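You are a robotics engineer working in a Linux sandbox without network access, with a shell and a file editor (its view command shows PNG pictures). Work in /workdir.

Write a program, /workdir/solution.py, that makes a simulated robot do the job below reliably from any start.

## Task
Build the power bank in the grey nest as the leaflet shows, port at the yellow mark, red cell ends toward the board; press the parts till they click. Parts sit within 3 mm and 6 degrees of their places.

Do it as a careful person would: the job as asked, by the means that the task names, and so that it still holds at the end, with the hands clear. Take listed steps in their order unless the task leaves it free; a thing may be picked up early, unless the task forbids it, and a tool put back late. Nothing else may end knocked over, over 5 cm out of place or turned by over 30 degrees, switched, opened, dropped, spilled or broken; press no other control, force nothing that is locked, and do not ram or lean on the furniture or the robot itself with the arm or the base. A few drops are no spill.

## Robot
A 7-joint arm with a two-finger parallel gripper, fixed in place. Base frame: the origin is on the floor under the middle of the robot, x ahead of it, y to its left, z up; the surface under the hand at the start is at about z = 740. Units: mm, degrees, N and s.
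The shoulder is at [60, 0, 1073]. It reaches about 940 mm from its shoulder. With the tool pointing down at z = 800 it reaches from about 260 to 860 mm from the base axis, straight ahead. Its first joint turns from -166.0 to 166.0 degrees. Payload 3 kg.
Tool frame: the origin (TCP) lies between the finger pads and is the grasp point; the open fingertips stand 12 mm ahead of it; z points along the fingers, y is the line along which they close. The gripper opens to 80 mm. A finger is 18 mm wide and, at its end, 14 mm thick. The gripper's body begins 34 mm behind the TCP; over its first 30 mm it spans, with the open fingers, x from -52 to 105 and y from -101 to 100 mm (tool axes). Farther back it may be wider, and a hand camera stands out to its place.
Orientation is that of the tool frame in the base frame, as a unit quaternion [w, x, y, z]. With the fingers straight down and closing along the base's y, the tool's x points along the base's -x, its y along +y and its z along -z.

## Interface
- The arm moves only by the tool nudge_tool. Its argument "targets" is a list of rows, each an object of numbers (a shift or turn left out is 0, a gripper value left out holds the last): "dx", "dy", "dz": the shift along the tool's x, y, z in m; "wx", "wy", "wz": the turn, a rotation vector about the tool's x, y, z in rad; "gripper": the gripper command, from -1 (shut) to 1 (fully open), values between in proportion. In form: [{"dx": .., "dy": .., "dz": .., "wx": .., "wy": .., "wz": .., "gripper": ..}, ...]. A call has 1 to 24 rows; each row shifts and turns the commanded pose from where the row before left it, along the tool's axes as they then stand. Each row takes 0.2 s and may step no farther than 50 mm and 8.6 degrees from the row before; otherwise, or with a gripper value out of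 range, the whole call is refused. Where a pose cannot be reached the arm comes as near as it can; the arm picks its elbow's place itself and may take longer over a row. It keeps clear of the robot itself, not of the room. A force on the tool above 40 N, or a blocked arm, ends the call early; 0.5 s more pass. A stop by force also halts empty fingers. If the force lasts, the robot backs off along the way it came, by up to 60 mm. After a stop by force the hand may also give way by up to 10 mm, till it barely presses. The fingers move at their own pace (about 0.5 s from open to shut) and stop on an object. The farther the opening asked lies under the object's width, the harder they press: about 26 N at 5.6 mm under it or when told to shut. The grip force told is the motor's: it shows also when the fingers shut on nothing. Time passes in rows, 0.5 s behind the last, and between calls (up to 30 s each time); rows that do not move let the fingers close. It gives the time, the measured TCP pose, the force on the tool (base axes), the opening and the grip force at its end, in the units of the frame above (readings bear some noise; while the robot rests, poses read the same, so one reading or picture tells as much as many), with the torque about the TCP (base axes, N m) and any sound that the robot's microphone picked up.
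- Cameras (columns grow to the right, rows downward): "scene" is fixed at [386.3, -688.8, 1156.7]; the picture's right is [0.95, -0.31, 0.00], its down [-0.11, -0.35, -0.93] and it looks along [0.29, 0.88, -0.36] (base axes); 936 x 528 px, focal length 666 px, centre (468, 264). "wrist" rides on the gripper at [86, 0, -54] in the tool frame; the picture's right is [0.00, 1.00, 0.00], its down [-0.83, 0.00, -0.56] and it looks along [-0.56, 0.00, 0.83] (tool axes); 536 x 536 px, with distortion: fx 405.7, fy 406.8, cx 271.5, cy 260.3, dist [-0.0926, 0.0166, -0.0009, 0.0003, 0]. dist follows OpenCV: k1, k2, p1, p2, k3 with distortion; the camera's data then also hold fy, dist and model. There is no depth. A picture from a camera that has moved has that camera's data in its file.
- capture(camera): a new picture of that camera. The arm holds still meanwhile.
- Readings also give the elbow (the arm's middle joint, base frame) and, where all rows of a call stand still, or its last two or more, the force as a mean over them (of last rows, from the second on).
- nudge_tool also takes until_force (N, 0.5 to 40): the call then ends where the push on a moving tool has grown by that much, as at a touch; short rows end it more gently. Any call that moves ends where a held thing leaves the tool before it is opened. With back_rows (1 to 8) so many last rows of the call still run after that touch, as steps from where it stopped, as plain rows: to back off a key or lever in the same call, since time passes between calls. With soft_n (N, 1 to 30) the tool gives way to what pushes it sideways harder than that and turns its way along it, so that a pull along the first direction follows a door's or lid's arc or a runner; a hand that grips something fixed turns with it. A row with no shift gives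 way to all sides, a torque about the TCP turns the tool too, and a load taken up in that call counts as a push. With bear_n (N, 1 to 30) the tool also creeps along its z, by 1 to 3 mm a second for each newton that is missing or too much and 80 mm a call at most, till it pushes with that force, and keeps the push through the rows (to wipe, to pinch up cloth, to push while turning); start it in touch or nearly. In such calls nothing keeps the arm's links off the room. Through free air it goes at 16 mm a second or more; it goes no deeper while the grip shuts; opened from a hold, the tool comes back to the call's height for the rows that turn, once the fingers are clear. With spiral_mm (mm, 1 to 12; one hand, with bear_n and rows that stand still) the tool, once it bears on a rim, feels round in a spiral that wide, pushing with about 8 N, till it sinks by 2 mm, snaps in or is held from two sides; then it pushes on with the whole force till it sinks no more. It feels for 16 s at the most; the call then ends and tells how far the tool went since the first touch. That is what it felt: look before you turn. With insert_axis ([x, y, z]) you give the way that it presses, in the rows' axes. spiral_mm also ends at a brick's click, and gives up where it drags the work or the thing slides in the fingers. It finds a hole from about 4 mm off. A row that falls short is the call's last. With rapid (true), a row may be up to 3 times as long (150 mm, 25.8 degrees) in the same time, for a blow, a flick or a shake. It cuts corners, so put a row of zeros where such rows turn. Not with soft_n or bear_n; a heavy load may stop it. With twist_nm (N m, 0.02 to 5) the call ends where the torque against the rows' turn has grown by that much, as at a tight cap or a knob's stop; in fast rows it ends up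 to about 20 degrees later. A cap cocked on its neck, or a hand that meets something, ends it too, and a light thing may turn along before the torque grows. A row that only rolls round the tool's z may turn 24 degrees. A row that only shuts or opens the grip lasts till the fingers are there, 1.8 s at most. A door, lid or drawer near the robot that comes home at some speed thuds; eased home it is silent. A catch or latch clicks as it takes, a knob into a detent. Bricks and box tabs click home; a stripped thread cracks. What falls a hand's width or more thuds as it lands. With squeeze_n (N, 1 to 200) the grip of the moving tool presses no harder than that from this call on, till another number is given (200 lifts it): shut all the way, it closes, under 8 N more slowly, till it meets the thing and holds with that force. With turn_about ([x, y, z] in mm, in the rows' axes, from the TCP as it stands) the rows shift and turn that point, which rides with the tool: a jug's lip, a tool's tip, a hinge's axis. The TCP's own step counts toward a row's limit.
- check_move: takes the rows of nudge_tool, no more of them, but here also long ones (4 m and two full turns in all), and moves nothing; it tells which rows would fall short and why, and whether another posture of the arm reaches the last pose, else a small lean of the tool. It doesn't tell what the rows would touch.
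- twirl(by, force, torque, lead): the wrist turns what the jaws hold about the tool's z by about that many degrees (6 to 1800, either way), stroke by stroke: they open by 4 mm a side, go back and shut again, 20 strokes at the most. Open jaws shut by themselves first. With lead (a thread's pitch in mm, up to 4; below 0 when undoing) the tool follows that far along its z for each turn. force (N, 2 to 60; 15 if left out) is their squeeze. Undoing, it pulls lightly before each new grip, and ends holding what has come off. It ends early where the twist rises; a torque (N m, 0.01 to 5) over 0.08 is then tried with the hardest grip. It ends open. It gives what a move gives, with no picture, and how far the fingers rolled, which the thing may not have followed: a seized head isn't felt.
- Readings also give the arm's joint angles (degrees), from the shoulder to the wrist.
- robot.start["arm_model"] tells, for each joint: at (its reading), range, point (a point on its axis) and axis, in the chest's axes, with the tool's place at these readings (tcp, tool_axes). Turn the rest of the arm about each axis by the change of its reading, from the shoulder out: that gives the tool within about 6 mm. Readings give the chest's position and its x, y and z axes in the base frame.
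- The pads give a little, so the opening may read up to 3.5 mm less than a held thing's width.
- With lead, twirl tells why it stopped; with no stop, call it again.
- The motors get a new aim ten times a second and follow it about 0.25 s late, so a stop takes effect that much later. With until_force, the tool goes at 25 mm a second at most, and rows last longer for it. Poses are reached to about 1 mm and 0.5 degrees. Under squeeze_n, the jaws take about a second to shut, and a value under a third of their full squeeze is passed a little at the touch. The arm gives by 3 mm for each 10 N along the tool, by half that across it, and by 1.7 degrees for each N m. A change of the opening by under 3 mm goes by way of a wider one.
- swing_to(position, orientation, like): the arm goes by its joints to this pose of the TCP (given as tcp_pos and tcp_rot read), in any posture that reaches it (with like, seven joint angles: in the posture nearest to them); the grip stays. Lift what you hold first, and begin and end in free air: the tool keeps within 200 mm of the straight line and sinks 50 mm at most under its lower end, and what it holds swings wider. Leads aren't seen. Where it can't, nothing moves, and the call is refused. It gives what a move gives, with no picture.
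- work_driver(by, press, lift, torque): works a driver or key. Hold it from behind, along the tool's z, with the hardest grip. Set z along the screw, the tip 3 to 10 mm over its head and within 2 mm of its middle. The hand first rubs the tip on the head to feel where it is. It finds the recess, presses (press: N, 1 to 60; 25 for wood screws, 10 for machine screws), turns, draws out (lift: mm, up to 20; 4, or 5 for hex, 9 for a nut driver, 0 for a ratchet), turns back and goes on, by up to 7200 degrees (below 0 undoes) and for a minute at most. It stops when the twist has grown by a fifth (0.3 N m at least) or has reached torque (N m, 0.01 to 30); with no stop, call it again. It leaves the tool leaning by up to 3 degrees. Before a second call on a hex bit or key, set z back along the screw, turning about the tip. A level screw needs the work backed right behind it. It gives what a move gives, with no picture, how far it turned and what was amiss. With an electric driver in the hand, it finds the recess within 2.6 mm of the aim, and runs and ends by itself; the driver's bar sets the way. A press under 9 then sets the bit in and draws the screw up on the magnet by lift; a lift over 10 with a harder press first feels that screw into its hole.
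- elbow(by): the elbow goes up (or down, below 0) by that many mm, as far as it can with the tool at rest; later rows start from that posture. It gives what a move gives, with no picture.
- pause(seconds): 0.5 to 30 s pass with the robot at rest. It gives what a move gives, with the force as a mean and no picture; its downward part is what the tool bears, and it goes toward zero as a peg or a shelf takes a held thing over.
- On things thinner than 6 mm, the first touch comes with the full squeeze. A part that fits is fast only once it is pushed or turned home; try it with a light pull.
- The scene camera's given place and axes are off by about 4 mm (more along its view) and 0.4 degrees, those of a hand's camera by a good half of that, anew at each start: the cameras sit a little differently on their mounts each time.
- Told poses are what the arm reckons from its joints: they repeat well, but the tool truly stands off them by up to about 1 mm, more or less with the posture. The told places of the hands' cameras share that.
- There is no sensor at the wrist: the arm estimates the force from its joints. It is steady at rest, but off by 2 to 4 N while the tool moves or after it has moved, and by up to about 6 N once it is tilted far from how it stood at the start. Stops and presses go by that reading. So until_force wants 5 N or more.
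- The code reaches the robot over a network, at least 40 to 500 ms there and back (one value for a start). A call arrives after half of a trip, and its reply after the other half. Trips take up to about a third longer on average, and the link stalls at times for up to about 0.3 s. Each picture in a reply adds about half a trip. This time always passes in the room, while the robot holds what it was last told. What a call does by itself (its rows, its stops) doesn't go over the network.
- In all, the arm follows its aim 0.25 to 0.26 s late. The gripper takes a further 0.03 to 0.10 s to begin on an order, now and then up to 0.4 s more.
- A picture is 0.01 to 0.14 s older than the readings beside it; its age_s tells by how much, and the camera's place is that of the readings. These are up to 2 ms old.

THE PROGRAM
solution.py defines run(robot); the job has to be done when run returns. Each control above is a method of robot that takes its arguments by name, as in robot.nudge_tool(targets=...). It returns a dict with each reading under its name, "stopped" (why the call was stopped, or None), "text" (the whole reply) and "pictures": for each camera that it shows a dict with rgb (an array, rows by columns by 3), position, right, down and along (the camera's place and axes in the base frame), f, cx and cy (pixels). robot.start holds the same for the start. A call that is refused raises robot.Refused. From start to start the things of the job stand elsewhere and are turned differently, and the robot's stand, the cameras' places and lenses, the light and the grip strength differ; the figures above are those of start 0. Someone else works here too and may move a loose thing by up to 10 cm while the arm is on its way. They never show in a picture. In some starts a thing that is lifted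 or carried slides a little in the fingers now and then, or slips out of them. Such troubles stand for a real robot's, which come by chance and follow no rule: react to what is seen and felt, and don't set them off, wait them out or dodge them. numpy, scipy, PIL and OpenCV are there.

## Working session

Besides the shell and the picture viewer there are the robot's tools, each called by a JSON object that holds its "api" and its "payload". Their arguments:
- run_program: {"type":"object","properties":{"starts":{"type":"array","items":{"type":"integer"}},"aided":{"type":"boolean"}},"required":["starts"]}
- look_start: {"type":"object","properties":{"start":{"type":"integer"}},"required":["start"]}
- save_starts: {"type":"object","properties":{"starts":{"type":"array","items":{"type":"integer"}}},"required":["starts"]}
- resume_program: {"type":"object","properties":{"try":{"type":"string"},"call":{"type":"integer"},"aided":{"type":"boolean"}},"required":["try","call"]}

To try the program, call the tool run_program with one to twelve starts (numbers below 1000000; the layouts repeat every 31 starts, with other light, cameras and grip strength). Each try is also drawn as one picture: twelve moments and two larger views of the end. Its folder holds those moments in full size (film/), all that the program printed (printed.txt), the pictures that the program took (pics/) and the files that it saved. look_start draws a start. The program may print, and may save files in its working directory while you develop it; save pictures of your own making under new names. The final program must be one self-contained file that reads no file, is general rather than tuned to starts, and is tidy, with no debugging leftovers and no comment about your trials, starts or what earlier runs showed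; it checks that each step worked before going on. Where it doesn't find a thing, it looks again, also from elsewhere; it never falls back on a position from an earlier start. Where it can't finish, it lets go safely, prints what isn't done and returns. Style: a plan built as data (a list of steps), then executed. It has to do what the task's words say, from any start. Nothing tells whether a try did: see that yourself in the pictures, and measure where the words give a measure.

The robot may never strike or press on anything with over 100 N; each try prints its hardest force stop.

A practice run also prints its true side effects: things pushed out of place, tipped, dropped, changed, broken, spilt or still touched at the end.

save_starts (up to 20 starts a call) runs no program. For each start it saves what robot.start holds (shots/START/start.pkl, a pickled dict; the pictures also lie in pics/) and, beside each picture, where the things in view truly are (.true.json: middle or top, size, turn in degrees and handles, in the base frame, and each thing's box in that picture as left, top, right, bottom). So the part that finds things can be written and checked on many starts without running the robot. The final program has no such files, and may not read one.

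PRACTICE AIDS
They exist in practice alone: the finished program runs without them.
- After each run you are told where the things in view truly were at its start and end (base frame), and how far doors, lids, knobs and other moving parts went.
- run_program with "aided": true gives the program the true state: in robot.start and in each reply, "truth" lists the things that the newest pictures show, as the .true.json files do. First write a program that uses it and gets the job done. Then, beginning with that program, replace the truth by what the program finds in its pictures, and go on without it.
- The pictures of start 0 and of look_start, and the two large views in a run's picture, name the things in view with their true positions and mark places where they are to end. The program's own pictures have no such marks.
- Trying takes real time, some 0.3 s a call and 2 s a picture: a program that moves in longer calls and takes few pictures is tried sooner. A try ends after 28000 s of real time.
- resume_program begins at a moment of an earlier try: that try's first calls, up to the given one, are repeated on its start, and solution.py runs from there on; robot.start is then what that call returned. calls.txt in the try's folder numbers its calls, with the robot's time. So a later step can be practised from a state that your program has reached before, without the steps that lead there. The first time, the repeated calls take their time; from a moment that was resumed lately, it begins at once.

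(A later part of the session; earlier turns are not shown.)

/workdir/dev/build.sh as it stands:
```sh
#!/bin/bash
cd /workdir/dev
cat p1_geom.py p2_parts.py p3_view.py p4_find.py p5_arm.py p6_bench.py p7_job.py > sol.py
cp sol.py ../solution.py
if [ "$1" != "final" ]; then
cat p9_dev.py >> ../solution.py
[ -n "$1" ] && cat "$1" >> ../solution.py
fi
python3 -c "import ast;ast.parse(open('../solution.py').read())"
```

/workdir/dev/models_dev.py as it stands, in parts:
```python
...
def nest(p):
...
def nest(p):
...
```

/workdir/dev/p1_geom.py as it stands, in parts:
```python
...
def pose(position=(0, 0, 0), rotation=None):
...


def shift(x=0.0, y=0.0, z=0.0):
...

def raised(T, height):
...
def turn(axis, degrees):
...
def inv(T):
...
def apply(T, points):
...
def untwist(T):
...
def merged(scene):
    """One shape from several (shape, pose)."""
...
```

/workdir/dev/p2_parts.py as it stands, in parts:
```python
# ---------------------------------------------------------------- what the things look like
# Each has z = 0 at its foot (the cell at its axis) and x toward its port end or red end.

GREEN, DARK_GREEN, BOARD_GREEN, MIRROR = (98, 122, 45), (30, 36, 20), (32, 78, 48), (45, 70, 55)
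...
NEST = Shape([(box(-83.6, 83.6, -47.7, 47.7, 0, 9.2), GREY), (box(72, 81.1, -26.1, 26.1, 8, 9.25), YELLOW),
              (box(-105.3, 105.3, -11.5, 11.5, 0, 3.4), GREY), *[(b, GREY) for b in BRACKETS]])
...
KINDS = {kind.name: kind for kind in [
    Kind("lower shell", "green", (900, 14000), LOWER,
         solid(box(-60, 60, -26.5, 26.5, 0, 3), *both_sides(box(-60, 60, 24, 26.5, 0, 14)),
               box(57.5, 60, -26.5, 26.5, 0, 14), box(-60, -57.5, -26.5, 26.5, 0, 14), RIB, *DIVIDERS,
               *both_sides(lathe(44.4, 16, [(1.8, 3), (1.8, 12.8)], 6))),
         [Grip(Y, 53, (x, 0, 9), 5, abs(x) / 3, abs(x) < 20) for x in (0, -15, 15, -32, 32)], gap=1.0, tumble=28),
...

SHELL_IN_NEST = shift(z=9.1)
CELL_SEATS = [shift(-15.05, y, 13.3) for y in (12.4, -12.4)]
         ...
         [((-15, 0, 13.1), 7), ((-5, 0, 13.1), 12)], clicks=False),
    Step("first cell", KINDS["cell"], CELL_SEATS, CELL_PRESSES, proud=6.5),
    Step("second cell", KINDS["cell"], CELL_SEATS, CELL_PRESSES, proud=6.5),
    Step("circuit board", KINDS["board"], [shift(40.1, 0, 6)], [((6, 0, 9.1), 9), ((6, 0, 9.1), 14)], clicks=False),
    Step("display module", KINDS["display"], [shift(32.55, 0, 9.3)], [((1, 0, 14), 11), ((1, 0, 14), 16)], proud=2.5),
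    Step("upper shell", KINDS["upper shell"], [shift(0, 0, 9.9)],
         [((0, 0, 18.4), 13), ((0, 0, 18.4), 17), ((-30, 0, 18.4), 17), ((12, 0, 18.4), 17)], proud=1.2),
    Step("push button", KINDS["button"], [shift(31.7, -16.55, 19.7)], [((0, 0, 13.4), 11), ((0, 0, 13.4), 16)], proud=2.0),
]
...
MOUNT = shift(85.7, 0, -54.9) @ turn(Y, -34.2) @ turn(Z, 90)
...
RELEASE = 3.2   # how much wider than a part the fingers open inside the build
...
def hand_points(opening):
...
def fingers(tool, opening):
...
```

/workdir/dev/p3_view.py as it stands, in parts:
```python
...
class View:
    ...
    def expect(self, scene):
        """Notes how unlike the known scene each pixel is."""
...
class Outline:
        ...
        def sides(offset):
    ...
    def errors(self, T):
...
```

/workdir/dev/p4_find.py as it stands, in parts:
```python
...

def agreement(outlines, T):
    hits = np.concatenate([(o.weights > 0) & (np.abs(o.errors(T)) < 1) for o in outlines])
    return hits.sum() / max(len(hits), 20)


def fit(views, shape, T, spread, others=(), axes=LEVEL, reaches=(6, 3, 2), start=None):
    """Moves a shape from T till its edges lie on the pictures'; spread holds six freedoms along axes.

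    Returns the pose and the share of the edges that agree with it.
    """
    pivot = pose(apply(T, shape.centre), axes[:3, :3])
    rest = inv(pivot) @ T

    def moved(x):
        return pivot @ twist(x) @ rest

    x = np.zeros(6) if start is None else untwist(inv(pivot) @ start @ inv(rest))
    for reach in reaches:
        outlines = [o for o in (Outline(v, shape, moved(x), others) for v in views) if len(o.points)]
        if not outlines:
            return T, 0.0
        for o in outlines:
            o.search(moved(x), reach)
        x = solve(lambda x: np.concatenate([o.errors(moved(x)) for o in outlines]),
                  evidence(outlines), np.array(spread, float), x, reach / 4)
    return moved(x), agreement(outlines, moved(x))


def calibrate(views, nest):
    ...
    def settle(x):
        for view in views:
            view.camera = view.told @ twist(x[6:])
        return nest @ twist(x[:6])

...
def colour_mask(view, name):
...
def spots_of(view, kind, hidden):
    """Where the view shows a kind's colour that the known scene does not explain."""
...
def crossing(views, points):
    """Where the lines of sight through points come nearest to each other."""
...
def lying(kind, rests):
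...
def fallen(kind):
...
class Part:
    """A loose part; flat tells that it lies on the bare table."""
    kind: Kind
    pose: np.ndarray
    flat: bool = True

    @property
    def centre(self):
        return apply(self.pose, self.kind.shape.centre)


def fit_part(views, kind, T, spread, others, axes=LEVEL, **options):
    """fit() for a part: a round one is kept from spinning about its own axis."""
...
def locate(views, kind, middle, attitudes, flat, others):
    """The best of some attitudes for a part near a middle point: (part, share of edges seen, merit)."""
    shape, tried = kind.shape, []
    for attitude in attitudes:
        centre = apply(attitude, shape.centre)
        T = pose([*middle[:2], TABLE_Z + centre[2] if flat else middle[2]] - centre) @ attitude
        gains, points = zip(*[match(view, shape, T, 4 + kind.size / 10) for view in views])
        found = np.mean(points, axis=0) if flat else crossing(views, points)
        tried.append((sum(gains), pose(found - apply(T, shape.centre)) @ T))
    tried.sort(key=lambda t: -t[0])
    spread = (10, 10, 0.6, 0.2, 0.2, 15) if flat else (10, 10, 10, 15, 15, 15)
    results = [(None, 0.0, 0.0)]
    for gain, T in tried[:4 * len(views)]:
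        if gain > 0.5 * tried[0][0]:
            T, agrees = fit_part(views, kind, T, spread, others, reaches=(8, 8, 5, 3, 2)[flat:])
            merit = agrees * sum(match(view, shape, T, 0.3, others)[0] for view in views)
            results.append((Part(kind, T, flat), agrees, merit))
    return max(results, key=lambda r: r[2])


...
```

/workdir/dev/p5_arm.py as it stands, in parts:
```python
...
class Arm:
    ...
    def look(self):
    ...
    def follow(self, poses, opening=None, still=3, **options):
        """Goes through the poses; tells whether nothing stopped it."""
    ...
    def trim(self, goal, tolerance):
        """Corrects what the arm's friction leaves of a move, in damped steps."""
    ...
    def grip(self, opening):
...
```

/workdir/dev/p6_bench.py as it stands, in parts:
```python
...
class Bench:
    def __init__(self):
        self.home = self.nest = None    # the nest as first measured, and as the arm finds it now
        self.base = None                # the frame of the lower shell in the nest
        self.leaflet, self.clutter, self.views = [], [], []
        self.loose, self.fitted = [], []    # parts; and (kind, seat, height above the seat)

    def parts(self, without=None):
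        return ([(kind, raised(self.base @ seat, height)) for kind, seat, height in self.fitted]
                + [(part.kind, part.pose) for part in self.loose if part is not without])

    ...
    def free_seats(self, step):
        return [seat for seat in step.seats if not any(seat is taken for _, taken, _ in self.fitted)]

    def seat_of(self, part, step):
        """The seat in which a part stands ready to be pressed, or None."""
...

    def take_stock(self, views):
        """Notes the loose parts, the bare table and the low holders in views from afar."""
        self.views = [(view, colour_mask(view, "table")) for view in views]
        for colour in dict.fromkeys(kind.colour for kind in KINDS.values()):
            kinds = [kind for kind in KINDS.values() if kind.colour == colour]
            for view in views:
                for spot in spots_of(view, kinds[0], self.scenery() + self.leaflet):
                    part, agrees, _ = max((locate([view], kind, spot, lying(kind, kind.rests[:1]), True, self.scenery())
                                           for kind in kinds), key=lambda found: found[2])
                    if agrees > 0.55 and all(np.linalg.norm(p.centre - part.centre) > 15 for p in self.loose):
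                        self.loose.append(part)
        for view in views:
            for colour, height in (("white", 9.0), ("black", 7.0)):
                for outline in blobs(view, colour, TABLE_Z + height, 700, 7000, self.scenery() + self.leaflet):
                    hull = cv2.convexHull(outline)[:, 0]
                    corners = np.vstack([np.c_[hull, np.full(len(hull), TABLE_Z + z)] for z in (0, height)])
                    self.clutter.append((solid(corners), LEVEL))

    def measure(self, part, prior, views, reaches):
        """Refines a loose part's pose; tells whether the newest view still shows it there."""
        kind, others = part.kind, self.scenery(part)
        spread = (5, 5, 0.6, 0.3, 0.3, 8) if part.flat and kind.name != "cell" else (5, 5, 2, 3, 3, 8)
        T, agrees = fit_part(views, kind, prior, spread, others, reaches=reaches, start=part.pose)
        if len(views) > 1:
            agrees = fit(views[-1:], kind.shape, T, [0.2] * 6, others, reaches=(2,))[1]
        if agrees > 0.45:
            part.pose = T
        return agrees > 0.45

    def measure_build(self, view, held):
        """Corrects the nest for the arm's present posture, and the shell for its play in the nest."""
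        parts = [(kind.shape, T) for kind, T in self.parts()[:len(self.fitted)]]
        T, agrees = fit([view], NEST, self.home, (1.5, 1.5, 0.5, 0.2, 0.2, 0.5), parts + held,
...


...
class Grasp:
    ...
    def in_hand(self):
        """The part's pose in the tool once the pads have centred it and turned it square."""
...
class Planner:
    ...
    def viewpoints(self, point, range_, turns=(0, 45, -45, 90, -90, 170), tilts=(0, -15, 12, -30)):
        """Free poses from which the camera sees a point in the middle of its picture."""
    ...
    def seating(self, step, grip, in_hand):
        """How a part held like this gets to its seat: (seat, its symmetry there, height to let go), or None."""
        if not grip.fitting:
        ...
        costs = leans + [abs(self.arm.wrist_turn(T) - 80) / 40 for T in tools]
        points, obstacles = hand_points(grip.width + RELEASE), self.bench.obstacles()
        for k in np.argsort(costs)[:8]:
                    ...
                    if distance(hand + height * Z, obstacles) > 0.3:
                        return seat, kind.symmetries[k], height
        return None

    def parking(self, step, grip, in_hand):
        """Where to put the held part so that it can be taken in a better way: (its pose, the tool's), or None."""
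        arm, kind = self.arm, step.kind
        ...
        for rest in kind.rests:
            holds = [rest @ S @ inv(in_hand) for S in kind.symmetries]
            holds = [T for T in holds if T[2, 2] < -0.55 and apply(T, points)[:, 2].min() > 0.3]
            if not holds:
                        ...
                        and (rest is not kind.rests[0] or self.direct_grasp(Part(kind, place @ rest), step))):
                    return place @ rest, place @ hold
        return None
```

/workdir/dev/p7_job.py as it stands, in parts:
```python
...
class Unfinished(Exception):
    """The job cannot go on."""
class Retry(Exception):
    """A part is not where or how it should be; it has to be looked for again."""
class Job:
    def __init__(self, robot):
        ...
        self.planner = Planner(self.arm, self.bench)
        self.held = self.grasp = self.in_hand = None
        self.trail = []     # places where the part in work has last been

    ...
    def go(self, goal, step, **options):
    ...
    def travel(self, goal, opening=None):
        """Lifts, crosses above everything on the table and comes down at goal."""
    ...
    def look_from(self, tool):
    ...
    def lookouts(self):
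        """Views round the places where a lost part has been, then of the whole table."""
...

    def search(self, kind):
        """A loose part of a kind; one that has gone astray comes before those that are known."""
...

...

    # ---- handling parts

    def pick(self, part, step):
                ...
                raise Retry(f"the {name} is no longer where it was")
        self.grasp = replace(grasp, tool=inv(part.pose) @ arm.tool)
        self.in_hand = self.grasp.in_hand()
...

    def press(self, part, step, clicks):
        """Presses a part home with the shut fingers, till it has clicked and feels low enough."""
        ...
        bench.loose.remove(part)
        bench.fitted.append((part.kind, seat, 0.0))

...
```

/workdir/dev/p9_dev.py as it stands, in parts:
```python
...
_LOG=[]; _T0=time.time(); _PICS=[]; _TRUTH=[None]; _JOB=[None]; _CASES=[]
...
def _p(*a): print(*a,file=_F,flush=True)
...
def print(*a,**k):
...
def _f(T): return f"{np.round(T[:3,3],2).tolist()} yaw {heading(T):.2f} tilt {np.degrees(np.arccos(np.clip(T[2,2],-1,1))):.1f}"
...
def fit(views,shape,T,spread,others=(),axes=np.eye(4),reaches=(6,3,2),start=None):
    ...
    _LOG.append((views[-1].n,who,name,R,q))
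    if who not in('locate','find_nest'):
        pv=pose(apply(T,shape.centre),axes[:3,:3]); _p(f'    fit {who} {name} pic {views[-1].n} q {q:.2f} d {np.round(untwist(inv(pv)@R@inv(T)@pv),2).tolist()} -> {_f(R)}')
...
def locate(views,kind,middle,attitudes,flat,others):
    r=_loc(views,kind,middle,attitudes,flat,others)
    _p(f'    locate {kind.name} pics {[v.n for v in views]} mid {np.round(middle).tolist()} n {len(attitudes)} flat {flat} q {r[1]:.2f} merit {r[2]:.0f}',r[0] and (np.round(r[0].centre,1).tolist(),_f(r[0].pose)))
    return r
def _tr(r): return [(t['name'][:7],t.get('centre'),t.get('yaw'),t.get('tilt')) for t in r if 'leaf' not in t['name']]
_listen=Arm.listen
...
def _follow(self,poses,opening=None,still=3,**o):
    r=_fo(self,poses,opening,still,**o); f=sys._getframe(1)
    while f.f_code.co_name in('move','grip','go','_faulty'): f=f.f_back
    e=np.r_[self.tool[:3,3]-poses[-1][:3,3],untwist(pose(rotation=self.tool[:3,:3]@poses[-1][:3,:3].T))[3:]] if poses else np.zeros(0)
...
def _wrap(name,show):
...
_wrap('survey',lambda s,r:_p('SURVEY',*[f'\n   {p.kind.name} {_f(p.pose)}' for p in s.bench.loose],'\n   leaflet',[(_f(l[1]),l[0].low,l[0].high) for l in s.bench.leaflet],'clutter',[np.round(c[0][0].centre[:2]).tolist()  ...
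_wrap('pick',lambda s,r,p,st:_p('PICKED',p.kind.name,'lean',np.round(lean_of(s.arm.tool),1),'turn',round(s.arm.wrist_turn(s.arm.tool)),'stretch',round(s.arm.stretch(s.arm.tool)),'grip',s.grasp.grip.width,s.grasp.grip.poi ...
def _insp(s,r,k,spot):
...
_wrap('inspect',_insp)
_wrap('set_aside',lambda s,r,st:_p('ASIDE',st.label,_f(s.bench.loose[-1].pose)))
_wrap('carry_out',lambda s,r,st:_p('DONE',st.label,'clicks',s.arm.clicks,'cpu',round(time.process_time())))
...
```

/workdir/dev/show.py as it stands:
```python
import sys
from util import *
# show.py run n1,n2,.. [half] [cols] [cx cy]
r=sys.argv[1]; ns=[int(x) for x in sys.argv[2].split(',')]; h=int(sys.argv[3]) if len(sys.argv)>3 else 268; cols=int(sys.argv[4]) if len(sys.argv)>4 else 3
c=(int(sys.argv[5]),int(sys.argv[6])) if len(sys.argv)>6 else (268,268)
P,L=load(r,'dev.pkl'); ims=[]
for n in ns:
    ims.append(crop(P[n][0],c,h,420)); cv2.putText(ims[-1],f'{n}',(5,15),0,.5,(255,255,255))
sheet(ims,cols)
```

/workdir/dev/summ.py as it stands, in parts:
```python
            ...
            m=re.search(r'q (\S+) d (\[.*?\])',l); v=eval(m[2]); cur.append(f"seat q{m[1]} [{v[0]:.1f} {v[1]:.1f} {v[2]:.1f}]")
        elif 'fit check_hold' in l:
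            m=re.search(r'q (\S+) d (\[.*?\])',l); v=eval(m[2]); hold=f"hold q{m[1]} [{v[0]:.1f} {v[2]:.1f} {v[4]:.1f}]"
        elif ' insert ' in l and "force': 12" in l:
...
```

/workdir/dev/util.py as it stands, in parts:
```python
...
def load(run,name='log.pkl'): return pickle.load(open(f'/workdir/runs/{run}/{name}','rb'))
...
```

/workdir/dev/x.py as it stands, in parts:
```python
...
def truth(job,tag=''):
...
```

```bash
cd /workdir/dev; python3 - <<'E'
def sub(f,old,new,n=1):
    s=open(f).read(); assert old in s,(f,old[:60]); open(f,'w').write(s.replace(old,new,n))
def between(f,a,b,new):
    s=open(f).read(); i=s.index(a); j=s.index(b,i); open(f,'w').write(s[:i]+new+s[j:])
between('p4_find.py','def agreement(','def fit(','''def agreement(outlines, T):
    """Share of the edges that lie where T puts them; it is low if those of any one direction do not."""
    shares = []
    for o in outlines:
        hits = o.normals[(o.weights > 0) & (np.abs(o.errors(T)) < 1)]
        shares.append(np.sqrt(np.linalg.det(hits.T @ hits + np.eye(2))
                              / np.linalg.det(o.normals.T @ o.normals + 3 * np.eye(2))))
    return np.average(shares, weights=[len(o.points) for o in outlines])


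''')
sub('p4_find.py','''    flat: bool = True

''','''    flat: bool = True
    agrees: float = 0.0     # share of its edges seen when it was found
    merit: float = 0.0

''')
sub('p4_find.py','''The best of some attitudes for a part near a middle point: (part, share of edges seen, merit).''','''The part that best explains the views, of some attitudes near a middle point.''')
sub('p4_find.py',"    results = [(None, 0.0, 0.0)]\n","    parts = [Part(kind, tried[0][1])]\n")
sub('p4_find.py','''            results.append((Part(kind, T, flat), agrees, merit))
    return max(results, key=lambda r: r[2])
''','''            parts.append(Part(kind, T, flat, agrees, merit))
    return max(parts, key=lambda part: part.merit)


def lookalikes(colour):
    return [kind for kind in KINDS.values() if kind.colour == colour]
''')
between('p6_bench.py','    def take_stock(','        for view in views:\n            for colour, height','''    def add(self, part):
        """Notes a loose part, in place of what was thought to lie there."""
        apart = max(14, 0.7 * (part.kind.shape.high - part.kind.shape.low)[:2].min())
        self.loose = [other for other in self.loose if other.kind.colour != part.kind.colour
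                      or np.linalg.norm(other.centre - part.centre) > apart] + [part]

    def take_stock(self, views):
        """Notes the loose parts, the bare table and the low holders in views from afar."""
        self.views = [(view, colour_mask(view, "table")) for view in views]
        for colour in dict.fromkeys(kind.colour for kind in KINDS.values()):
            kinds, scenery = lookalikes(colour), self.scenery()
            found = [locate([view], kind, spot, lying(kind, kind.rests[:1]), True, scenery)
                     for view in views for spot in spots_of(view, kinds[0], scenery + self.leaflet) for kind in kinds]
            for part in sorted(found, key=lambda part: part.merit):
                if part.agrees > 0.45:
                    self.add(part)
''')
between('p6_bench.py','    def measure(self','    def measure_build','''    def measure(self, part, prior, views, reaches):
        """Refines a loose part's pose; tells whether the newest view still shows it there."""
        kind, others = part.kind, self.scenery(part)
        spread = (5, 5, 0.6, 0.3, 0.3, 8) if part.flat else (5, 5, 0.8, 1.5, 1.5, 8)
        T, agrees = fit_part(views, kind, prior, spread, others, reaches=reaches, start=part.pose)
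        if len(views) > 1:
            agrees = fit(views[-1:], kind.shape, T, [0.3] * 6, others, reaches=(3, 2))[1]
        there = agrees > max(0.3, 0.55 * part.agrees)
        if there:
            part.pose = T
        return there

''')
sub('p6_bench.py','''            holds = [rest @ S @ inv(in_hand) for S in kind.symmetries]
''','''            holds = [rest @ S @ inv(in_hand) for S in kind.symmetries]
''')
sub('p6_bench.py',"                    return place @ rest, place @ hold\n","                    return place @ hold @ in_hand\n")
sub('p6_bench.py','''"""Where to put the held part so that it can be taken in a better way: (its pose, the tool's), or None."""''','''"""A pose on the table for the held part, from which it can be taken in a better way, or None."""''')
sub('p6_bench.py',"hand_points(grip.width + RELEASE), self.bench","hand_points(grip.width + RELEASE), self.bench")
# fitted: (kind, seat)
sub('p6_bench.py',"# parts; and (kind, seat, height above the seat)","# parts; and (kind, seat)")
sub('p6_bench.py',"[(kind, raised(self.base @ seat, height)) for kind, seat, height in self.fitted]","[(kind, self.base @ seat) for kind, seat in self.fitted]")
sub('p6_bench.py',"for _, taken, _ in","for _, taken in")
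between('p6_bench.py','        parts = [(kind.shape, T) for kind, T in self.parts()[:len','\n\n# ----------','''        parts = [(kind.shape, seat) for kind, seat in self.fitted]
        T, agrees = fit([view], NEST, self.home, (1.5, 1.5, 0.5, 0.2, 0.2, 0.5),
                        [(shape, self.base @ seat) for shape, seat in parts] + held, reaches=(5, 3, 2), start=self.nest)
        if agrees > 0.4:
            self.base, self.nest = T @ inv(self.nest) @ self.base, T
        if parts:
            T, agrees = fit([view], merged(parts), self.nest @ SHELL_IN_NEST, (0.6, 0.6, 0.2, 0.1, 0.1, 0.4),
                            [(NEST, self.nest)] + held, reaches=(4, 3, 2), start=self.base)
            if agrees > 0.4:
                self.base = T
''')
sub('p2_parts.py',"shift(z=9.1)","shift(z=9.6)")
sub('p2_parts.py',"proud=6.5","proud=6.7",2); sub('p2_parts.py',"proud=2.5","proud=3.0"); sub('p2_parts.py',"proud=1.2","proud=1.0"); sub('p2_parts.py',"proud=2.0","proud=1.0")
f='p7_job.py'
sub(f,"self.held = self.grasp = self.in_hand = None","self.held = self.grip = None\n        self.as_gripped = self.in_hand = None   # the held part's pose in the tool, at first and now")
between(f,'    def search(self','    # ---- handling parts','''    def leads(self, kind):
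        """Places where a part of a kind may lie; one that has gone astray comes before those that are known."""
        bench, tried = self.bench, []
        known = [part for part in bench.loose if part.kind is kind]
        if known and not self.trail:
            part = min(known, key=lambda part: np.linalg.norm(part.centre - self.arm.shoulder))
            bench.loose.remove(part)
            self.trail = [part.centre]
            yield part.centre
        last = (self.trail or [bench.nest[:3, 3]])[-1]
        for view in self.lookouts():
            view.expect(bench.scenery())
            for spot in sorted(spots_of(view, kind, bench.leaflet), key=lambda spot: np.linalg.norm(spot - last)):
                if sum(np.linalg.norm(spot - other) < 15 for other in tried) < 2:
                    tried.append(spot)
                    yield spot

    def search(self, kind):
        for spot in self.leads(kind):
            part = self.inspect(kind, spot)
            if part:
                self.bench.add(part)
                if part.kind is kind:
                    return part
        raise Unfinished(f"no loose {kind.name} was found")

    def inspect(self, kind, spot):
        """Looks at a spot from two sides. Returns the part of that colour there, however it lies, or None."""
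        views, points, scenery = [], [], self.bench.scenery()
        for tool in self.planner.viewpoints(spot, 130 + kind.size / 2):
            if all((tool @ MOUNT)[:3, 2] @ view.camera[:3, 2] < 0.92 for view in views):
                view = self.look_from(tool)
                view.expect(scenery)
                near = [s for s in spots_of(view, kind, self.bench.leaflet) if np.linalg.norm(s - spot) < 45]
                if not near and not views:
                    break
                views.append(view)
                points.append(min(near, key=lambda s: np.linalg.norm(s - spot), default=spot))
                if len(views) == 2:
                    break
        if not views:
            return None
        middle = crossing(views, points)
        found = [locate(views, other, middle, lying(other, other.rests) if flat else fallen(other), flat, scenery)
                 for other in lookalikes(kind.colour) for flat in (True, False)]
        part = max(found, key=lambda part: part.merit * (1.12 if part.flat else 1))
        return part if part.agrees > 0.45 else None

''')
between(f,'        self.grasp = replace(','    def press(self','''        grip, squared = grasp.grip, replace(grasp, tool=inv(part.pose) @ arm.tool).in_hand()
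        arm.grip(0)
        if not grip.width - 5 < arm.opening < grip.width + 2.5:
            arm.grip(grasp.opening)
            raise Retry(f"the fingers did not close properly on the {name}")
        self.bench.loose.remove(part)
        view = arm.look()
        T, agrees = fit_part([view], part.kind, view.tool @ squared, (0.4, 0.5, 0.4, 1, 2, 1), self.bench.scenery(),
                             view.tool)
        self.held, self.grip = part, grip
        self.as_gripped = self.in_hand = inv(view.tool) @ T if agrees > 0.45 else squared
        self.go(raised(arm.tool, 15), 5)

    def check_grip(self):
        if self.arm.opening < 3:
            raise Retry(f"the {self.held.kind.name} has left the hand")

    def check_hold(self, view):
        """Measures how far the held part has slid or swung between the fingers. Tells whether it is seen."""
        self.check_grip()
        tool, others = view.tool, self.bench.scenery()
        starts = [self.in_hand] + [shift(z=slide) @ turn(Y, swing) @ self.as_gripped
                                   for slide, swing in ((2.5, 0), (5, 0), (8, 0), (1, 8), (1, -8))]
        fits = [fit_part([view], self.held.kind, tool @ self.as_gripped, (0.15, 0.25, 2, 0.6, 2, 0.4), others, tool,
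                         reaches=(5, 3, 2), start=tool @ start) for start in starts]
        T, agrees = max(fits, key=lambda found: found[1] + 0.08 * (found is fits[0]))
        if agrees > 0.4:
            self.in_hand = inv(tool) @ T
        return agrees > 0.25

    def let_go(self, room, T):
        """Opens and lifts the hand; the part is then taken to lie loose at T."""
        self.check_grip()
        arm, part, self.held = self.arm, self.held, None
        part.pose = T
        self.bench.loose.append(part)
        self.trail.append(part.centre)
        arm.grip(min(80, max(self.grip.width + room, arm.opening + 4.6)))
        clear = raised(arm.tool, 25)
        if not arm.move(clear, 8):
            self.go(clear, 8)

    def set_aside(self, step):
        """Puts the held part on a free spot of the table."""
        arm = self.arm
        T = self.planner.parking(step, self.grip, self.in_hand)
        if T is None:
            raise Unfinished(f"there is no free spot for the {step.kind.name}")
        self.travel(raised(T @ inv(self.in_hand), 30))
        self.check_hold(arm.look())
        tool = T @ inv(self.in_hand)
        if arm.move(raised(tool, 6), 5, until_force=12) and arm.trim(raised(tool, 6), 0.8):
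            arm.move(raised(tool, -0.8), 1.5, until_force=12)
        self.held.flat = True
        self.let_go(8, T)

    def insert(self, step):
        """Lowers the held part into its seat and lets go. Tells whether that worked."""
        arm, bench, part = self.arm, self.bench, self.held
        plan = self.planner.seating(step, self.grip, self.in_hand)
        for clearance, move in ((22, self.travel), (10, lambda T: self.go(T, 6, until_force=10))):
            if plan is None:
                return False
            move(raised(bench.base @ plan[0] @ inv(self.in_hand), step.proud + clearance))
            view = arm.look()
            if not self.check_hold(view):
                return False
            bench.measure_build(view, [(part.kind.shape, view.tool @ self.in_hand)])
            plan = self.planner.seating(step, self.grip, self.in_hand)
        if plan is None:
            return False
        seat, height = plan
        goal = bench.base @ seat @ inv(self.in_hand)
        if not arm.trim(raised(goal, step.proud + 8), 0.3):
            raise Retry(arm.stopped)
        arm.move(raised(goal, max(height or -2, step.proud - 2)), 1.0, until_force=12)
        self.check_grip()
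        guided = goal[2, 3] + max(height, step.proud) + 2.6
        if arm.tool[2, 3] > guided:
            arm.follow([], still=20, bear_n=9, spiral_mm=3, insert_axis=(-arm.tool[2, :3]).tolist())
        if arm.tool[2, 3] > guided:
            self.go(raised(arm.tool, 12), 6)
            return False
        part.flat = False
        self.let_go(RELEASE, raised(bench.base @ seat, step.proud))
        part.pose, agrees = fit_part([arm.look()], part.kind, part.pose, (0.7, 0.7, 3, 3, 3, 2), bench.scenery(part))
        if agrees < 0.3 or bench.seat_of(part, step) is None:
            raise Retry(f"the {part.kind.name} does not stand in its seat")
        return True

''')
sub(f,"bench.fitted.append((part.kind, seat, 0.0))","bench.fitted.append((part.kind, seat))")
sub('p6_bench.py',"(seat, its symmetry there, height to let go)","(its pose there, height at which to let go)")
sub('p6_bench.py',"return seat, kind.symmetries[k], height","return seat @ kind.symmetries[k], height")
f='p9_dev.py'
between(f,"    _p(f'    locate","    return r\ndef _tr",'''    _p(f'    locate {kind.name} pics {[v.n for v in views]} mid {np.round(middle).tolist()} n {len(attitudes)} flat {flat} q {r.agrees:.2f} merit {r.merit:.0f}',np.round(r.centre,1).tolist(),_f(r.pose))
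''')
sub(f,"s.grasp.grip.width,s.grasp.grip.point,s.grasp.grip.bite","s.grip.width,s.grip.point,s.grip.bite")
sub(f,"    if who not in('locate','find_nest'):","    if who not in('locate','find_nest','check_hold'):")
sub(f,"_wrap('set_aside'","""_wrap('check_hold',lambda s,r,v:_p('    HOLD',s.held.kind.name,'pic',v.n,'q',[round(float(l[4]),2) for l in _LOG[-6:]],'d',np.round(untwist(pose(-apply(s.as_gripped,s.held.kind.shape.centre))@s.in_hand@inv(s.as_gripped)@pose(apply(s.as_gripped,s.held.kind.shape.centre))),2).tolist()))
_wrap('set_aside'""")
sub(f,"'go','_faulty')","'go','_faulty','<lambda>')")
sub('summ.py',"""'fit check_hold' in l:
            m=re.search(r'q (\\S+) d (\\[.*?\\])',l); v=eval(m[2]); hold=f"hold q{m[1]} [""","""'HOLD' in l:
            m=re.search(r'q (\\[.*?\\]) d (\\[.*?\\])',l); v=eval(m[2]); hold=f"hold q{max(eval(m[1]))} [""")
E
./build.sh
```

```text
(no output)
```

{"api": "run_program", "payload": {"starts": [3,5,8,10,11,12], "aided": true}}

```text
start 3: the program ran to its end; ended at 523 s after 264 calls; force stops 0; side effects: none; picture: runs/021_start3/film.png
truly, at the start (base frame, mm): lower shell middle [574.0, 408.0, 749.0], turned -136.0 degrees; circuit board middle [570.0, 86.0, 746.0], turned -96.0 degrees; battery cell middle [710.0, 319.0, 750.0], turned 160.0 degrees; battery cell middle [783.0, 204.0, 750.0], turned -90.0 degrees; display module middle [572.0, -118.0, 747.0], turned -27.0 degrees; upper shell middle [764.0, -8.0, 749.0], turned 93.0 degrees; push button middle [552.0, 193.0, 747.0], turned -155.0 degrees; small parts holder middle [640.0, -110.0, 744.0], turned -90.0 degrees
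truly, at the end (base frame, mm): lower shell middle [680.0, 190.0, 759.0], turned -90.0 degrees; display module middle [681.0, 157.0, 766.0], turned 90.0 degrees; upper shell middle [680.0, 190.0, 769.0], turned -90.0 degrees; push button middle [664.0, 158.0, 776.0], turned 12.0 degrees; small parts holder middle [640.0, -110.0, 744.0], turned -90.0 degrees; cell rest middle [755.0, 411.0, 743.0], turned -92.0 degrees; power bank leaflet middle [958.0, 251.0, 873.0], turned -82.0 degrees
first cell: the cell is no longer where it was
push button: stopped in row 9: the held thing left the tool; the commanded pose is now the measured one

start 5: the program ran to its end; ended at 449 s after 243 calls; force stops 0; side effects: none; picture: runs/021_start5/film.png
truly, at the start (base frame, mm): lower shell middle [546.0, 201.0, 749.0], turned 62.0 degrees; circuit board middle [667.0, -45.0, 746.0], turned 100.0 degrees; battery cell middle [802.0, 180.0, 750.0], turned -23.0 degrees; battery cell middle [692.0, 334.0, 751.0], turned 130.0 degrees; display module middle [746.0, 34.0, 747.0], turned -164.0 degrees; upper shell middle [806.0, -39.0, 749.0], turned 173.0 degrees; push button middle [617.0, -23.0, 747.0], turned -118.0 degrees; small parts holder middle [640.0, -160.0, 744.0], turned -90.0 degrees
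truly, at the end (base frame, mm): lower shell middle [680.0, 140.0, 759.0], turned -90.0 degrees; display module middle [680.0, 107.0, 766.0], turned -90.0 degrees; upper shell middle [680.0, 140.0, 769.0], turned -90.0 degrees; push button middle [664.0, 108.0, 776.0], turned -73.0 degrees; small parts holder middle [640.0, -160.0, 744.0], turned -90.0 degrees; cell rest middle [685.0, 416.0, 743.0], turned -81.0 degrees; power bank leaflet middle [967.0, 224.0, 873.0], turned -92.0 degrees
lower shell into the nest: the lower shell is no longer where it was

start 8: the program ran to its end; ended at 543 s after 279 calls; force stops 0; side effects: none; picture: runs/021_start8/film.png
truly, at the start (base frame, mm): lower shell middle [489.0, 332.0, 749.0], turned -21.0 degrees; circuit board middle [541.0, 80.0, 746.0], turned 80.0 degrees; battery cell middle [628.0, 279.0, 750.0], turned 176.0 degrees; battery cell middle [767.0, 274.0, 750.0], turned 133.0 degrees; display module middle [787.0, 117.0, 747.0], turned 169.0 degrees; upper shell middle [840.0, -172.0, 749.0], turned 10.0 degrees; push button middle [789.0, -56.0, 747.0], turned 85.0 degrees
truly, at the end (base frame, mm): lower shell middle [680.0, 140.0, 759.0], turned -90.0 degrees; display module middle [680.0, 107.0, 766.0], turned -89.0 degrees; upper shell middle [681.0, 140.0, 769.0], turned -90.0 degrees; push button middle [664.0, 108.0, 776.0], turned 154.0 degrees; small parts holder middle [640.0, -160.0, 744.0], turned -90.0 degrees; cell rest middle [755.0, 360.0, 743.0], turned -90.0 degrees; power bank leaflet middle [957.0, 224.0, 873.0], turned -92.0 degrees
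second cell: stopped in row 10: the held thing left the tool; the commanded pose is now the measured one
circuit board: stopped in row 11: the held thing left the tool; the commanded pose is now the measured one

start 10: the program ran to its end; ended at 466 s after 249 calls; force stops 0; side effects: none; picture: runs/021_start10/film.png
truly, at the start (base frame, mm): lower shell middle [667.0, 498.0, 749.0], turned -71.0 degrees; circuit board middle [614.0, 85.0, 746.0], turned -167.0 degrees; battery cell middle [688.0, 296.0, 750.0], turned 24.0 degrees; battery cell middle [810.0, 324.0, 750.0], turned 176.0 degrees; display module middle [677.0, -30.0, 747.0], turned -84.0 degrees; upper shell middle [582.0, 191.0, 749.0], turned -24.0 degrees; push button middle [812.0, -233.0, 747.0], turned 146.0 degrees; small parts holder middle [690.0, -110.0, 744.0], turned -90.0 degrees
truly, at the end (base frame, mm): lower shell middle [730.0, 190.0, 759.0], turned -90.0 degrees; display module middle [730.0, 157.0, 766.0], turned -89.0 degrees; upper shell middle [731.0, 190.0, 769.0], turned -90.0 degrees; push button middle [714.0, 158.0, 776.0], turned -155.0 degrees; small parts holder middle [690.0, -110.0, 744.0], turned -90.0 degrees; cell rest middle [805.0, 410.0, 743.0], turned -90.0 degrees; power bank leaflet middle [1000.0, 300.0, 873.0], turned -83.0 degrees

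start 11: the program ran to its end; ended at 619 s after 333 calls; force stops 1, the hardest at 50 N; side effects: none; picture: runs/021_start11/film.png
truly, at the start (base frame, mm): lower shell middle [532.0, 426.0, 749.0], turned 38.0 degrees; circuit board middle [549.0, 209.0, 746.0], turned -138.0 degrees; battery cell middle [583.0, 309.0, 750.0], turned -17.0 degrees; battery cell middle [779.0, 194.0, 750.0], turned -107.0 degrees; display module middle [505.0, -30.0, 747.0], turned -96.0 degrees; upper shell middle [734.0, 22.0, 749.0], turned 45.0 degrees; push button middle [824.0, -23.0, 747.0], turned 101.0 degrees
truly, at the end (base frame, mm): lower shell middle [680.0, 190.0, 759.0], turned -90.0 degrees; display module middle [680.0, 157.0, 766.0], turned -90.0 degrees; upper shell middle [680.0, 190.0, 769.0], turned -90.0 degrees; push button middle [664.0, 158.0, 776.0], turned 145.0 degrees; small parts holder middle [640.0, -110.0, 744.0], turned -90.0 degrees; cell rest middle [755.0, 410.0, 743.0], turned -90.0 degrees; power bank leaflet middle [935.0, 244.0, 873.0], turned -95.0 degrees
lower shell into the nest: stopped in row 3: the force on the tool passed its limit at 50 N (the readings are 
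upper shell: stopped in row 13: the held thing left the tool; the commanded pose is now the measured one

start 12: the program ran to its end; ended at 528 s after 278 calls; force stops 0; side effects: none; picture: runs/021_start12/film.png
truly, at the start (base frame, mm): lower shell middle [482.0, 184.0, 749.0], turned -47.0 degrees; circuit board middle [557.0, 75.0, 746.0], turned -53.0 degrees; battery cell middle [764.0, 204.0, 750.0], turned -27.0 degrees; battery cell middle [713.0, 507.0, 750.0], turned -124.0 degrees; display module middle [650.0, 4.0, 747.0], turned -152.0 degrees; upper shell middle [566.0, -52.0, 749.0], turned 80.0 degrees; push button middle [827.0, -74.0, 747.0], turned -4.0 degrees; cell rest middle [790.0, 271.0, 743.0], turned -65.0 degrees; small parts holder middle [640.0, -160.0, 744.0], turned -90.0 degrees
truly, at the end (base frame, mm): lower shell middle [680.0, 140.0, 759.0], turned -90.0 degrees; display module middle [680.0, 107.0, 766.0], turned -90.0 degrees; upper shell middle [680.0, 139.0, 770.0], turned -90.0 degrees; push button middle [664.0, 108.0, 777.0], turned 55.0 degrees; small parts holder middle [640.0, -160.0, 744.0], turned -90.0 degrees; cell rest middle [790.0, 271.0, 743.0], turned -65.0 degrees; power bank leaflet middle [982.0, 90.0, 873.0], turned -92.0 degrees
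second cell: stopped in row 10: the held thing left the tool; the commanded pose is now the measured one
```

```bash
cd /workdir/dev; awk '/SURVEY/{f=1} /DONE lower/{f=0} f' ../runs/021_start11/log.txt | grep -v " trim \|PIC \|measure_b" | cut -c1-230 | head -40; echo; awk '/DONE lower/{f=1} /DONE second/{f=0} f' ../runs/021_start3/log.txt | grep  "INSPECT\|>>\|PICKED\|fit measure \| pick n" | cut -c1-250
```

```text
SURVEY 
   lower shell [532.82, 427.65, 739.85] yaw 37.54 tilt 0.2 
   upper shell [735.34, 22.24, 739.59] yaw 45.27 tilt 0.1 
   cell [584.97, 309.38, 750.11] yaw -16.97 tilt 0.1 
   cell [782.06, 194.16, 749.61] yaw -106.64 tilt 0.0 
   board [550.17, 209.68, 740.2] yaw -137.57 tilt 0.1 
   display [506.13, -29.94, 740.0] yaw 83.79 tilt 0.0 
   button [826.41, -21.69, 739.96] yaw 0.00 tilt 0.0 
   leaflet [('[847.05, 254.68, 740.0] yaw -4.96 tilt 0.0', array([  -1.        , -212.34985254,    0.        ]), array([195.        , 217.84436433, 267.        ]))] clutter [[640.0, -110.0], [558.0, -523.0], [641.0, -110.0], [752.
  t45.8 travel n15 at [514.1, 411.5, 856.3] err [-0.5, 0.3, 0.3, 0.1, 0.0, 0.1] F [-0.2, 0.9, 1.0] op 80.1  J [81, 36, -41, 112, 34, 44, -22]
  t48.9 travel n7 at [531.5, 403.0, 856.0] err [-0.0, -0.2, 0.0, -0.2, 0.0, -0.1] F [0.3, -0.1, 1.0] op 80.1  J [72, 34, -33, 111, 26, 43, -63]
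    locate lower shell pics [10, 11] mid [533.0, 428.0, 750.0] n 24 flat True q 0.93 merit 3213 [532.3, 426.6, 750.0] [532.33, 426.61, 741.12] yaw 37.58 tilt 0.1
    locate lower shell pics [10, 11] mid [533.0, 428.0, 750.0] n 239 flat False q 0.93 merit 3221 [532.3, 426.6, 750.0] [532.32, 426.6, 741.14] yaw 37.58 tilt 0.1
    locate upper shell pics [10, 11] mid [533.0, 428.0, 750.0] n 24 flat True q 0.78 merit 2337 [532.4, 426.7, 748.5] [532.41, 426.6, 737.35] yaw 37.61 tilt 0.3
    locate upper shell pics [10, 11] mid [533.0, 428.0, 750.0] n 241 flat False q 0.79 merit 2366 [532.4, 426.7, 748.6] [532.44, 426.53, 737.42] yaw 37.62 tilt 0.7
INSPECT lower shell [533. 428. 749.] ([532.3, 426.6, 750.0], '[532.33, 426.61, 741.12] yaw 37.58 tilt 0.1', True) truth [('lower s', [532.0, 426.0, 749.0], 38.0, 0)]
  t62.6 travel n18 at [532.3, 426.5, 804.2] err [-0.0, -0.2, -0.9, -0.4, 0.1, -0.1] F [-0.6, 0.3, 1.6] op 65.0  J [49, 38, -7, 107, 7, 36, -180]
    fit measure lower shell pic 12 q 0.93 d [0.44, -0.56, -0.24, 0.17, 0.0, -0.01] -> [532.77, 426.08, 740.88] yaw 37.56 tilt 0.2
  t65.6 pick n4 at [532.8, 426.0, 773.2] err [0.1, -0.1, 0.3, -0.0, -0.2, -0.0] F [-0.7, 1.4, 0.2] op 65.0 {'until_force': 10}
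    fit measure lower shell pic 13 q 0.89 d [0.42, -0.6, -0.07, 0.17, 0.1, -0.01] -> [532.74, 426.04, 741.05] yaw 37.57 tilt 0.2
    fit measure lower shell pic 13 q 0.94 d [-0.02, -0.05, 0.04, 0.05, 0.07, 0.01] -> [532.7, 426.0, 741.09] yaw 37.57 tilt 0.2
  t68.0 pick n3 at [532.3, 426.5, 757.4] err [-0.5, 0.5, 0.4, 0.2, 0.2, -0.1] F [-0.8, 1.0, 0.9] op 65.0 {'until_force': 10}
    fit measure lower shell pic 14 q 0.90 d [0.35, -0.64, -0.16, 0.17, 0.17, -0.01] -> [532.65, 426.0, 740.96] yaw 37.57 tilt 0.2
    fit measure lower shell pic 14 q 0.94 d [-0.07, -0.03, -0.05, -0.03, 0.01, 0.0] -> [532.58, 425.96, 740.91] yaw 37.57 tilt 0.2
  t71.5 pick n0 at [533.3, 425.9, 756.2] err [] F [-0.5, 0.6, 0.8] op 52.0 
    fit pick lower shell pic 15 q 0.94 d [-0.06, 0.25, -0.11, -0.18, -0.02, 0.04] -> [532.95, 425.5, 740.97] yaw 37.57 tilt 0.2
  t73.8 pick n3 at [533.1, 425.6, 771.9] err [-0.2, -0.3, 0.7, 0.0, -0.0, -0.2] F [-0.1, 0.2, -0.6] op 52.0 
PICKED lower shell lean [0.3 0.3] turn 175 stretch 557 grip 53 (0, 0, 9) 5
  t74.9 travel n2 at [532.5, 426.1, 789.2] err [-0.6, 0.5, -0.2, -0.1, -0.0, 0.1] F [-1.3, 0.1, 0.3] op 52.0  J [48, 39, -6, 106, 8, 35, -181]
  t79.6 travel n17 at [683.0, 193.1, 796.7] err [1.7, 3.2, 8.7, -0.5, -0.6, 0.4] F [-3.5, 6.9, 16.2] op 52.3  J [47, 46, -32, 102, 34, 42, -94]
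    HOLD lower shell pic 16 q [0.12, 0.02, 0.09, 0.07, 0.11, 0.13] d [-0.0, 0.0, 0.0, 0.0, 0.0, 0.0]
  !! None stopped in row 3: the force on the tool passed its limit at 50 N (the readings are from after the stop); the commanded pose is now the measured one
  t81.8 travel n12 at [670.6, 179.5, 802.7] err [179.9, 88.6, 17.5, 0.4, -5.1, 2.2] F [0.2, -0.6, 0.7] op 53.3  J [47, 42, -30, 109, 35, 33, -99]
>> lower shell into the nest: stopped in row 3: the force on the tool passed its limit at 50 N (the readings are from after the stop); the commanded pose is now the measured one
  t85.5 travel n12 at [488.6, 92.5, 786.2] err [-2.1, 1.6, 1.0, 0.0, 0.6, -0.6] F [-1.0, -0.2, 0.5] op 52.8  J [51, 23, -32, 145, 40, 20, -109]
    HOLD lower shell pic 17 q [0.14, 0.1, 0.18, 0.15, 0.07, 0.19] d [-0.0, 0.0, 0.0, 0.0, 0.0, 0.0]
  t88.5 set_aside n5 at [491.5, 90.3, 763.1] err [0.8, -0.6, 1.9, -0.3, -0.4, -0.0] F [0.2, 0.6, 5.6] op 52.3 {'until_force': 12}
  !! None stopped in row 5: the force on the tool changed by as much as was asked; the commanded pose now lies on the row's line, as far along as the tool got
  t91.5 set_aside n5 at [491.0, 90.9, 760.1] err [0.3, 0.0, 5.7, 0.2, -0.1, -0.0] F [0.4, 0.4, 3.0] op 52.0 {'until_force': 12}
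  t93.3 let_go n0 at [490.3, 91.3, 760.3] err [] F [0.0, 0.4, 0.6] op 61.1 

INSPECT cell [713. 318. 750.] ([711.5, 317.8, 751.1], '[711.38, 317.84, 751.1] yaw 159.98 tilt 0.1', True) truth [('battery', [710.0, 319.0, 750.0], 160.0, 0)]
    fit measure cell pic 21 q 0.01 d [0.0, 0.0, -0.0, 0.0, 0.0, 0.0] -> [711.38, 317.84, 751.1] yaw 159.98 tilt 0.1
>> first cell: the cell is no longer where it was
INSPECT cell [664. 410. 750.] ([662.6, 399.8, 750.9], '[662.63, 399.71, 750.86] yaw -90.74 tilt 0.0', True) truth [('battery', [662.0, 401.0, 751.0], -91.0, 157)]
    fit measure cell pic 25 q 0.95 d [0.11, 0.05, 0.15, -0.1, -0.08, 0.13] -> [662.73, 399.76, 751.01] yaw -90.61 tilt 0.1
  t135.6 pick n5 at [662.6, 399.6, 778.7] err [-0.1, -0.2, -0.3, -0.1, -0.2, 0.0] F [0.2, -0.5, -0.7] op 80.1 {'until_force': 10}
    fit measure cell pic 26 q 0.94 d [0.24, -0.03, -0.04, -0.25, -0.18, -0.02] -> [662.87, 399.68, 750.82] yaw -90.77 tilt 0.3
    fit measure cell pic 26 q 0.92 d [0.01, -0.02, -0.02, -0.06, -0.09, -0.09] -> [662.88, 399.66, 750.81] yaw -90.86 tilt 0.3
  t138.1 pick n2 at [662.9, 399.1, 763.3] err [-0.0, -0.6, 0.4, -0.0, -0.1, -0.3] F [-1.8, -0.3, -2.2] op 80.1 {'until_force': 10}
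    fit measure cell pic 27 q 0.86 d [0.03, -0.02, 0.15, -0.29, -0.17, -0.02] -> [662.65, 399.69, 751.01] yaw -90.77 tilt 0.3
    fit measure cell pic 27 q 0.77 d [-0.22, 0.0, 0.12, -0.06, -0.01, -0.16] -> [662.43, 399.69, 751.13] yaw -90.93 tilt 0.3
  t143.2 pick n0 at [662.8, 399.8, 763.1] err [] F [-1.6, -1.2, -1.4] op 69.4 
  t145.6 pick n3 at [662.7, 399.2, 777.5] err [-0.2, -0.5, -0.5, 0.1, 0.0, 0.0] F [-1.1, -0.1, -0.3] op 69.4 
PICKED cell lean [0.  0.2] turn -34 stretch 642 grip 70 (0, 0, 0) 0
INSPECT cell [786. 203. 750.] ([784.0, 203.2, 750.6], '[783.97, 203.06, 750.6] yaw -90.40 tilt 0.0', True) truth [('battery', [783.0, 204.0, 750.0], -90.0, 0)]
    fit measure cell pic 34 q 0.80 d [0.08, -0.14, 0.1, -0.24, -0.06, 0.13] -> [784.06, 202.92, 750.7] yaw -90.28 tilt 0.2
  t198.9 pick n5 at [783.9, 203.0, 778.8] err [-0.2, 0.0, 0.1, -0.0, 0.3, 0.0] F [-0.4, -0.3, -0.2] op 79.7 {'until_force': 10}
    fit measure cell pic 35 q 0.81 d [0.02, -0.07, 0.11, -0.26, -0.14, 0.1] -> [783.99, 202.99, 750.71] yaw -90.31 tilt 0.3
    fit measure cell pic 35 q 0.86 d [-0.2, 0.11, 0.16, -0.02, -0.08, -0.06] -> [783.79, 203.1, 750.87] yaw -90.37 tilt 0.2
  t201.4 pick n3 at [783.8, 203.4, 762.1] err [-0.2, 0.3, -0.6, -0.1, -0.2, -0.4] F [-2.0, -0.1, -1.7] op 79.7 {'until_force': 10}
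    fit measure cell pic 36 q 0.72 d [-0.07, -0.1, 0.37, -0.6, -0.23, -0.11] -> [783.9, 202.96, 750.96] yaw -90.52 tilt 0.6
    fit measure cell pic 36 q 0.73 d [0.16, -0.06, 0.07, 0.03, 0.06, -0.07] -> [784.07, 202.9, 751.03] yaw -90.59 tilt 0.5
  t203.8 pick n0 at [784.2, 203.0, 762.5] err [] F [-2.1, -0.2, -1.1] op 69.4 
  t206.2 pick n3 at [783.7, 202.6, 777.6] err [-0.5, -0.4, 0.2, 0.0, -0.1, -0.0] F [-1.6, -0.2, -1.7] op 69.4 
PICKED cell lean [-0.3 -0.2] turn -16 stretch 669 grip 70 (0, 0, 0) 0
```

```bash
cd /workdir/dev; export OMP_NUM_THREADS=1; python3 show.py 021_start11 15,16,17 268 3; python3 - <<'E'
import pickle
T,C=pickle.load(open('/workdir/runs/021_start11/truth.pkl','rb'))
for n,t in T:
    if n in(15,16,17,18): print(n,[(x['name'],x['centre'],x['yaw'],x['tilt']) for x in t if 'lower' in x['name']])
T,C=pickle.load(open('/workdir/runs/021_start3/truth.pkl','rb'))
last=None
for n,t in T:
    r=[(x['centre'],x['yaw']) for x in t if 'rest' in x['name']]
    if r and r!=last: print(n,r); last=r
E
awk '/ASIDE lower/{f=1} /DONE lower/{f=0} f' ../runs/021_start11/log.txt | grep -v " trim \|PIC \|measure_b" | cut -c1-200 | head -12
```

```text
15 [('lower shell', [532.0, 426.0, 749.0], 38.0, 0)]
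16 [('lower shell', [682.0, 197.0, 792.0], -89.0, 36)]
17 [('lower shell', [488.0, 96.0, 776.0], -84.0, 24)]
18 [('lower shell', [490.0, 94.0, 749.0], -87.0, 0)]
5 [([755.0, 410.0, 743.0], -90.0)]
21 [([755.0, 411.0, 743.0], -92.0)]
ASIDE lower shell into the nest [490.48, 91.38, 740.0] yaw -87.26 tilt 0.0
  t97.1 travel n2 at [490.5, 91.4, 803.5] err [0.0, -0.0, -0.5, 0.1, 0.4, 0.0] F [-0.6, 0.4, 0.6] op 65.0  J [53, 20, -35, 146, 34, 21, -105]
    fit measure lower shell pic 18 q 0.95 d [0.05, 2.91, 0.93, 0.07, -0.07, 0.11] -> [490.55, 94.3, 740.93] yaw -87.15 tilt 0.1
  t100.0 pick n4 at [490.5, 94.6, 773.8] err [-0.1, 0.4, 0.8, -0.2, 0.1, -0.1] F [0.2, 0.0, 1.6] op 65.0 {'until_force': 10}
    fit measure lower shell pic 19 q 0.95 d [0.13, 2.88, 0.74, 0.1, -0.16, 0.09] -> [490.64, 94.27, 740.74] yaw -87.16 tilt 0.2
    fit measure lower shell pic 19 q 0.95 d [0.04, -0.04, -0.05, -0.02, 0.02, -0.01] -> [490.68, 94.23, 740.69] yaw -87.17 tilt 0.2
  t102.5 pick n3 at [491.3, 94.5, 757.0] err [0.7, 0.2, 0.2, -0.3, -0.3, -0.1] F [0.1, 0.1, 1.0] op 65.0 {'until_force': 10}
    fit measure lower shell pic 20 q 0.94 d [0.09, 2.88, 0.81, 0.07, -0.02, 0.09] -> [490.58, 94.28, 740.81] yaw -87.17 tilt 0.1
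    fit measure lower shell pic 20 q 0.94 d [-0.03, 0.07, 0.01, 0.05, 0.02, -0.0] -> [490.54, 94.35, 740.82] yaw -87.17 tilt 0.1
  t106.0 pick n0 at [490.4, 94.1, 756.9] err [] F [0.1, 0.4, 0.2] op 52.0 
    fit pick lower shell pic 21 q 0.94 d [-0.05, 0.26, -0.08, -0.22, -0.06, 0.05] -> [490.2, 94.31, 740.88] yaw -87.16 tilt 0.1
  t108.3 pick n3 at [490.3, 93.5, 771.7] err [-0.1, -0.5, -0.3, 0.0, 0.0, -0.1] F [-1.6, 0.1, 1.0] op 52.0 
```

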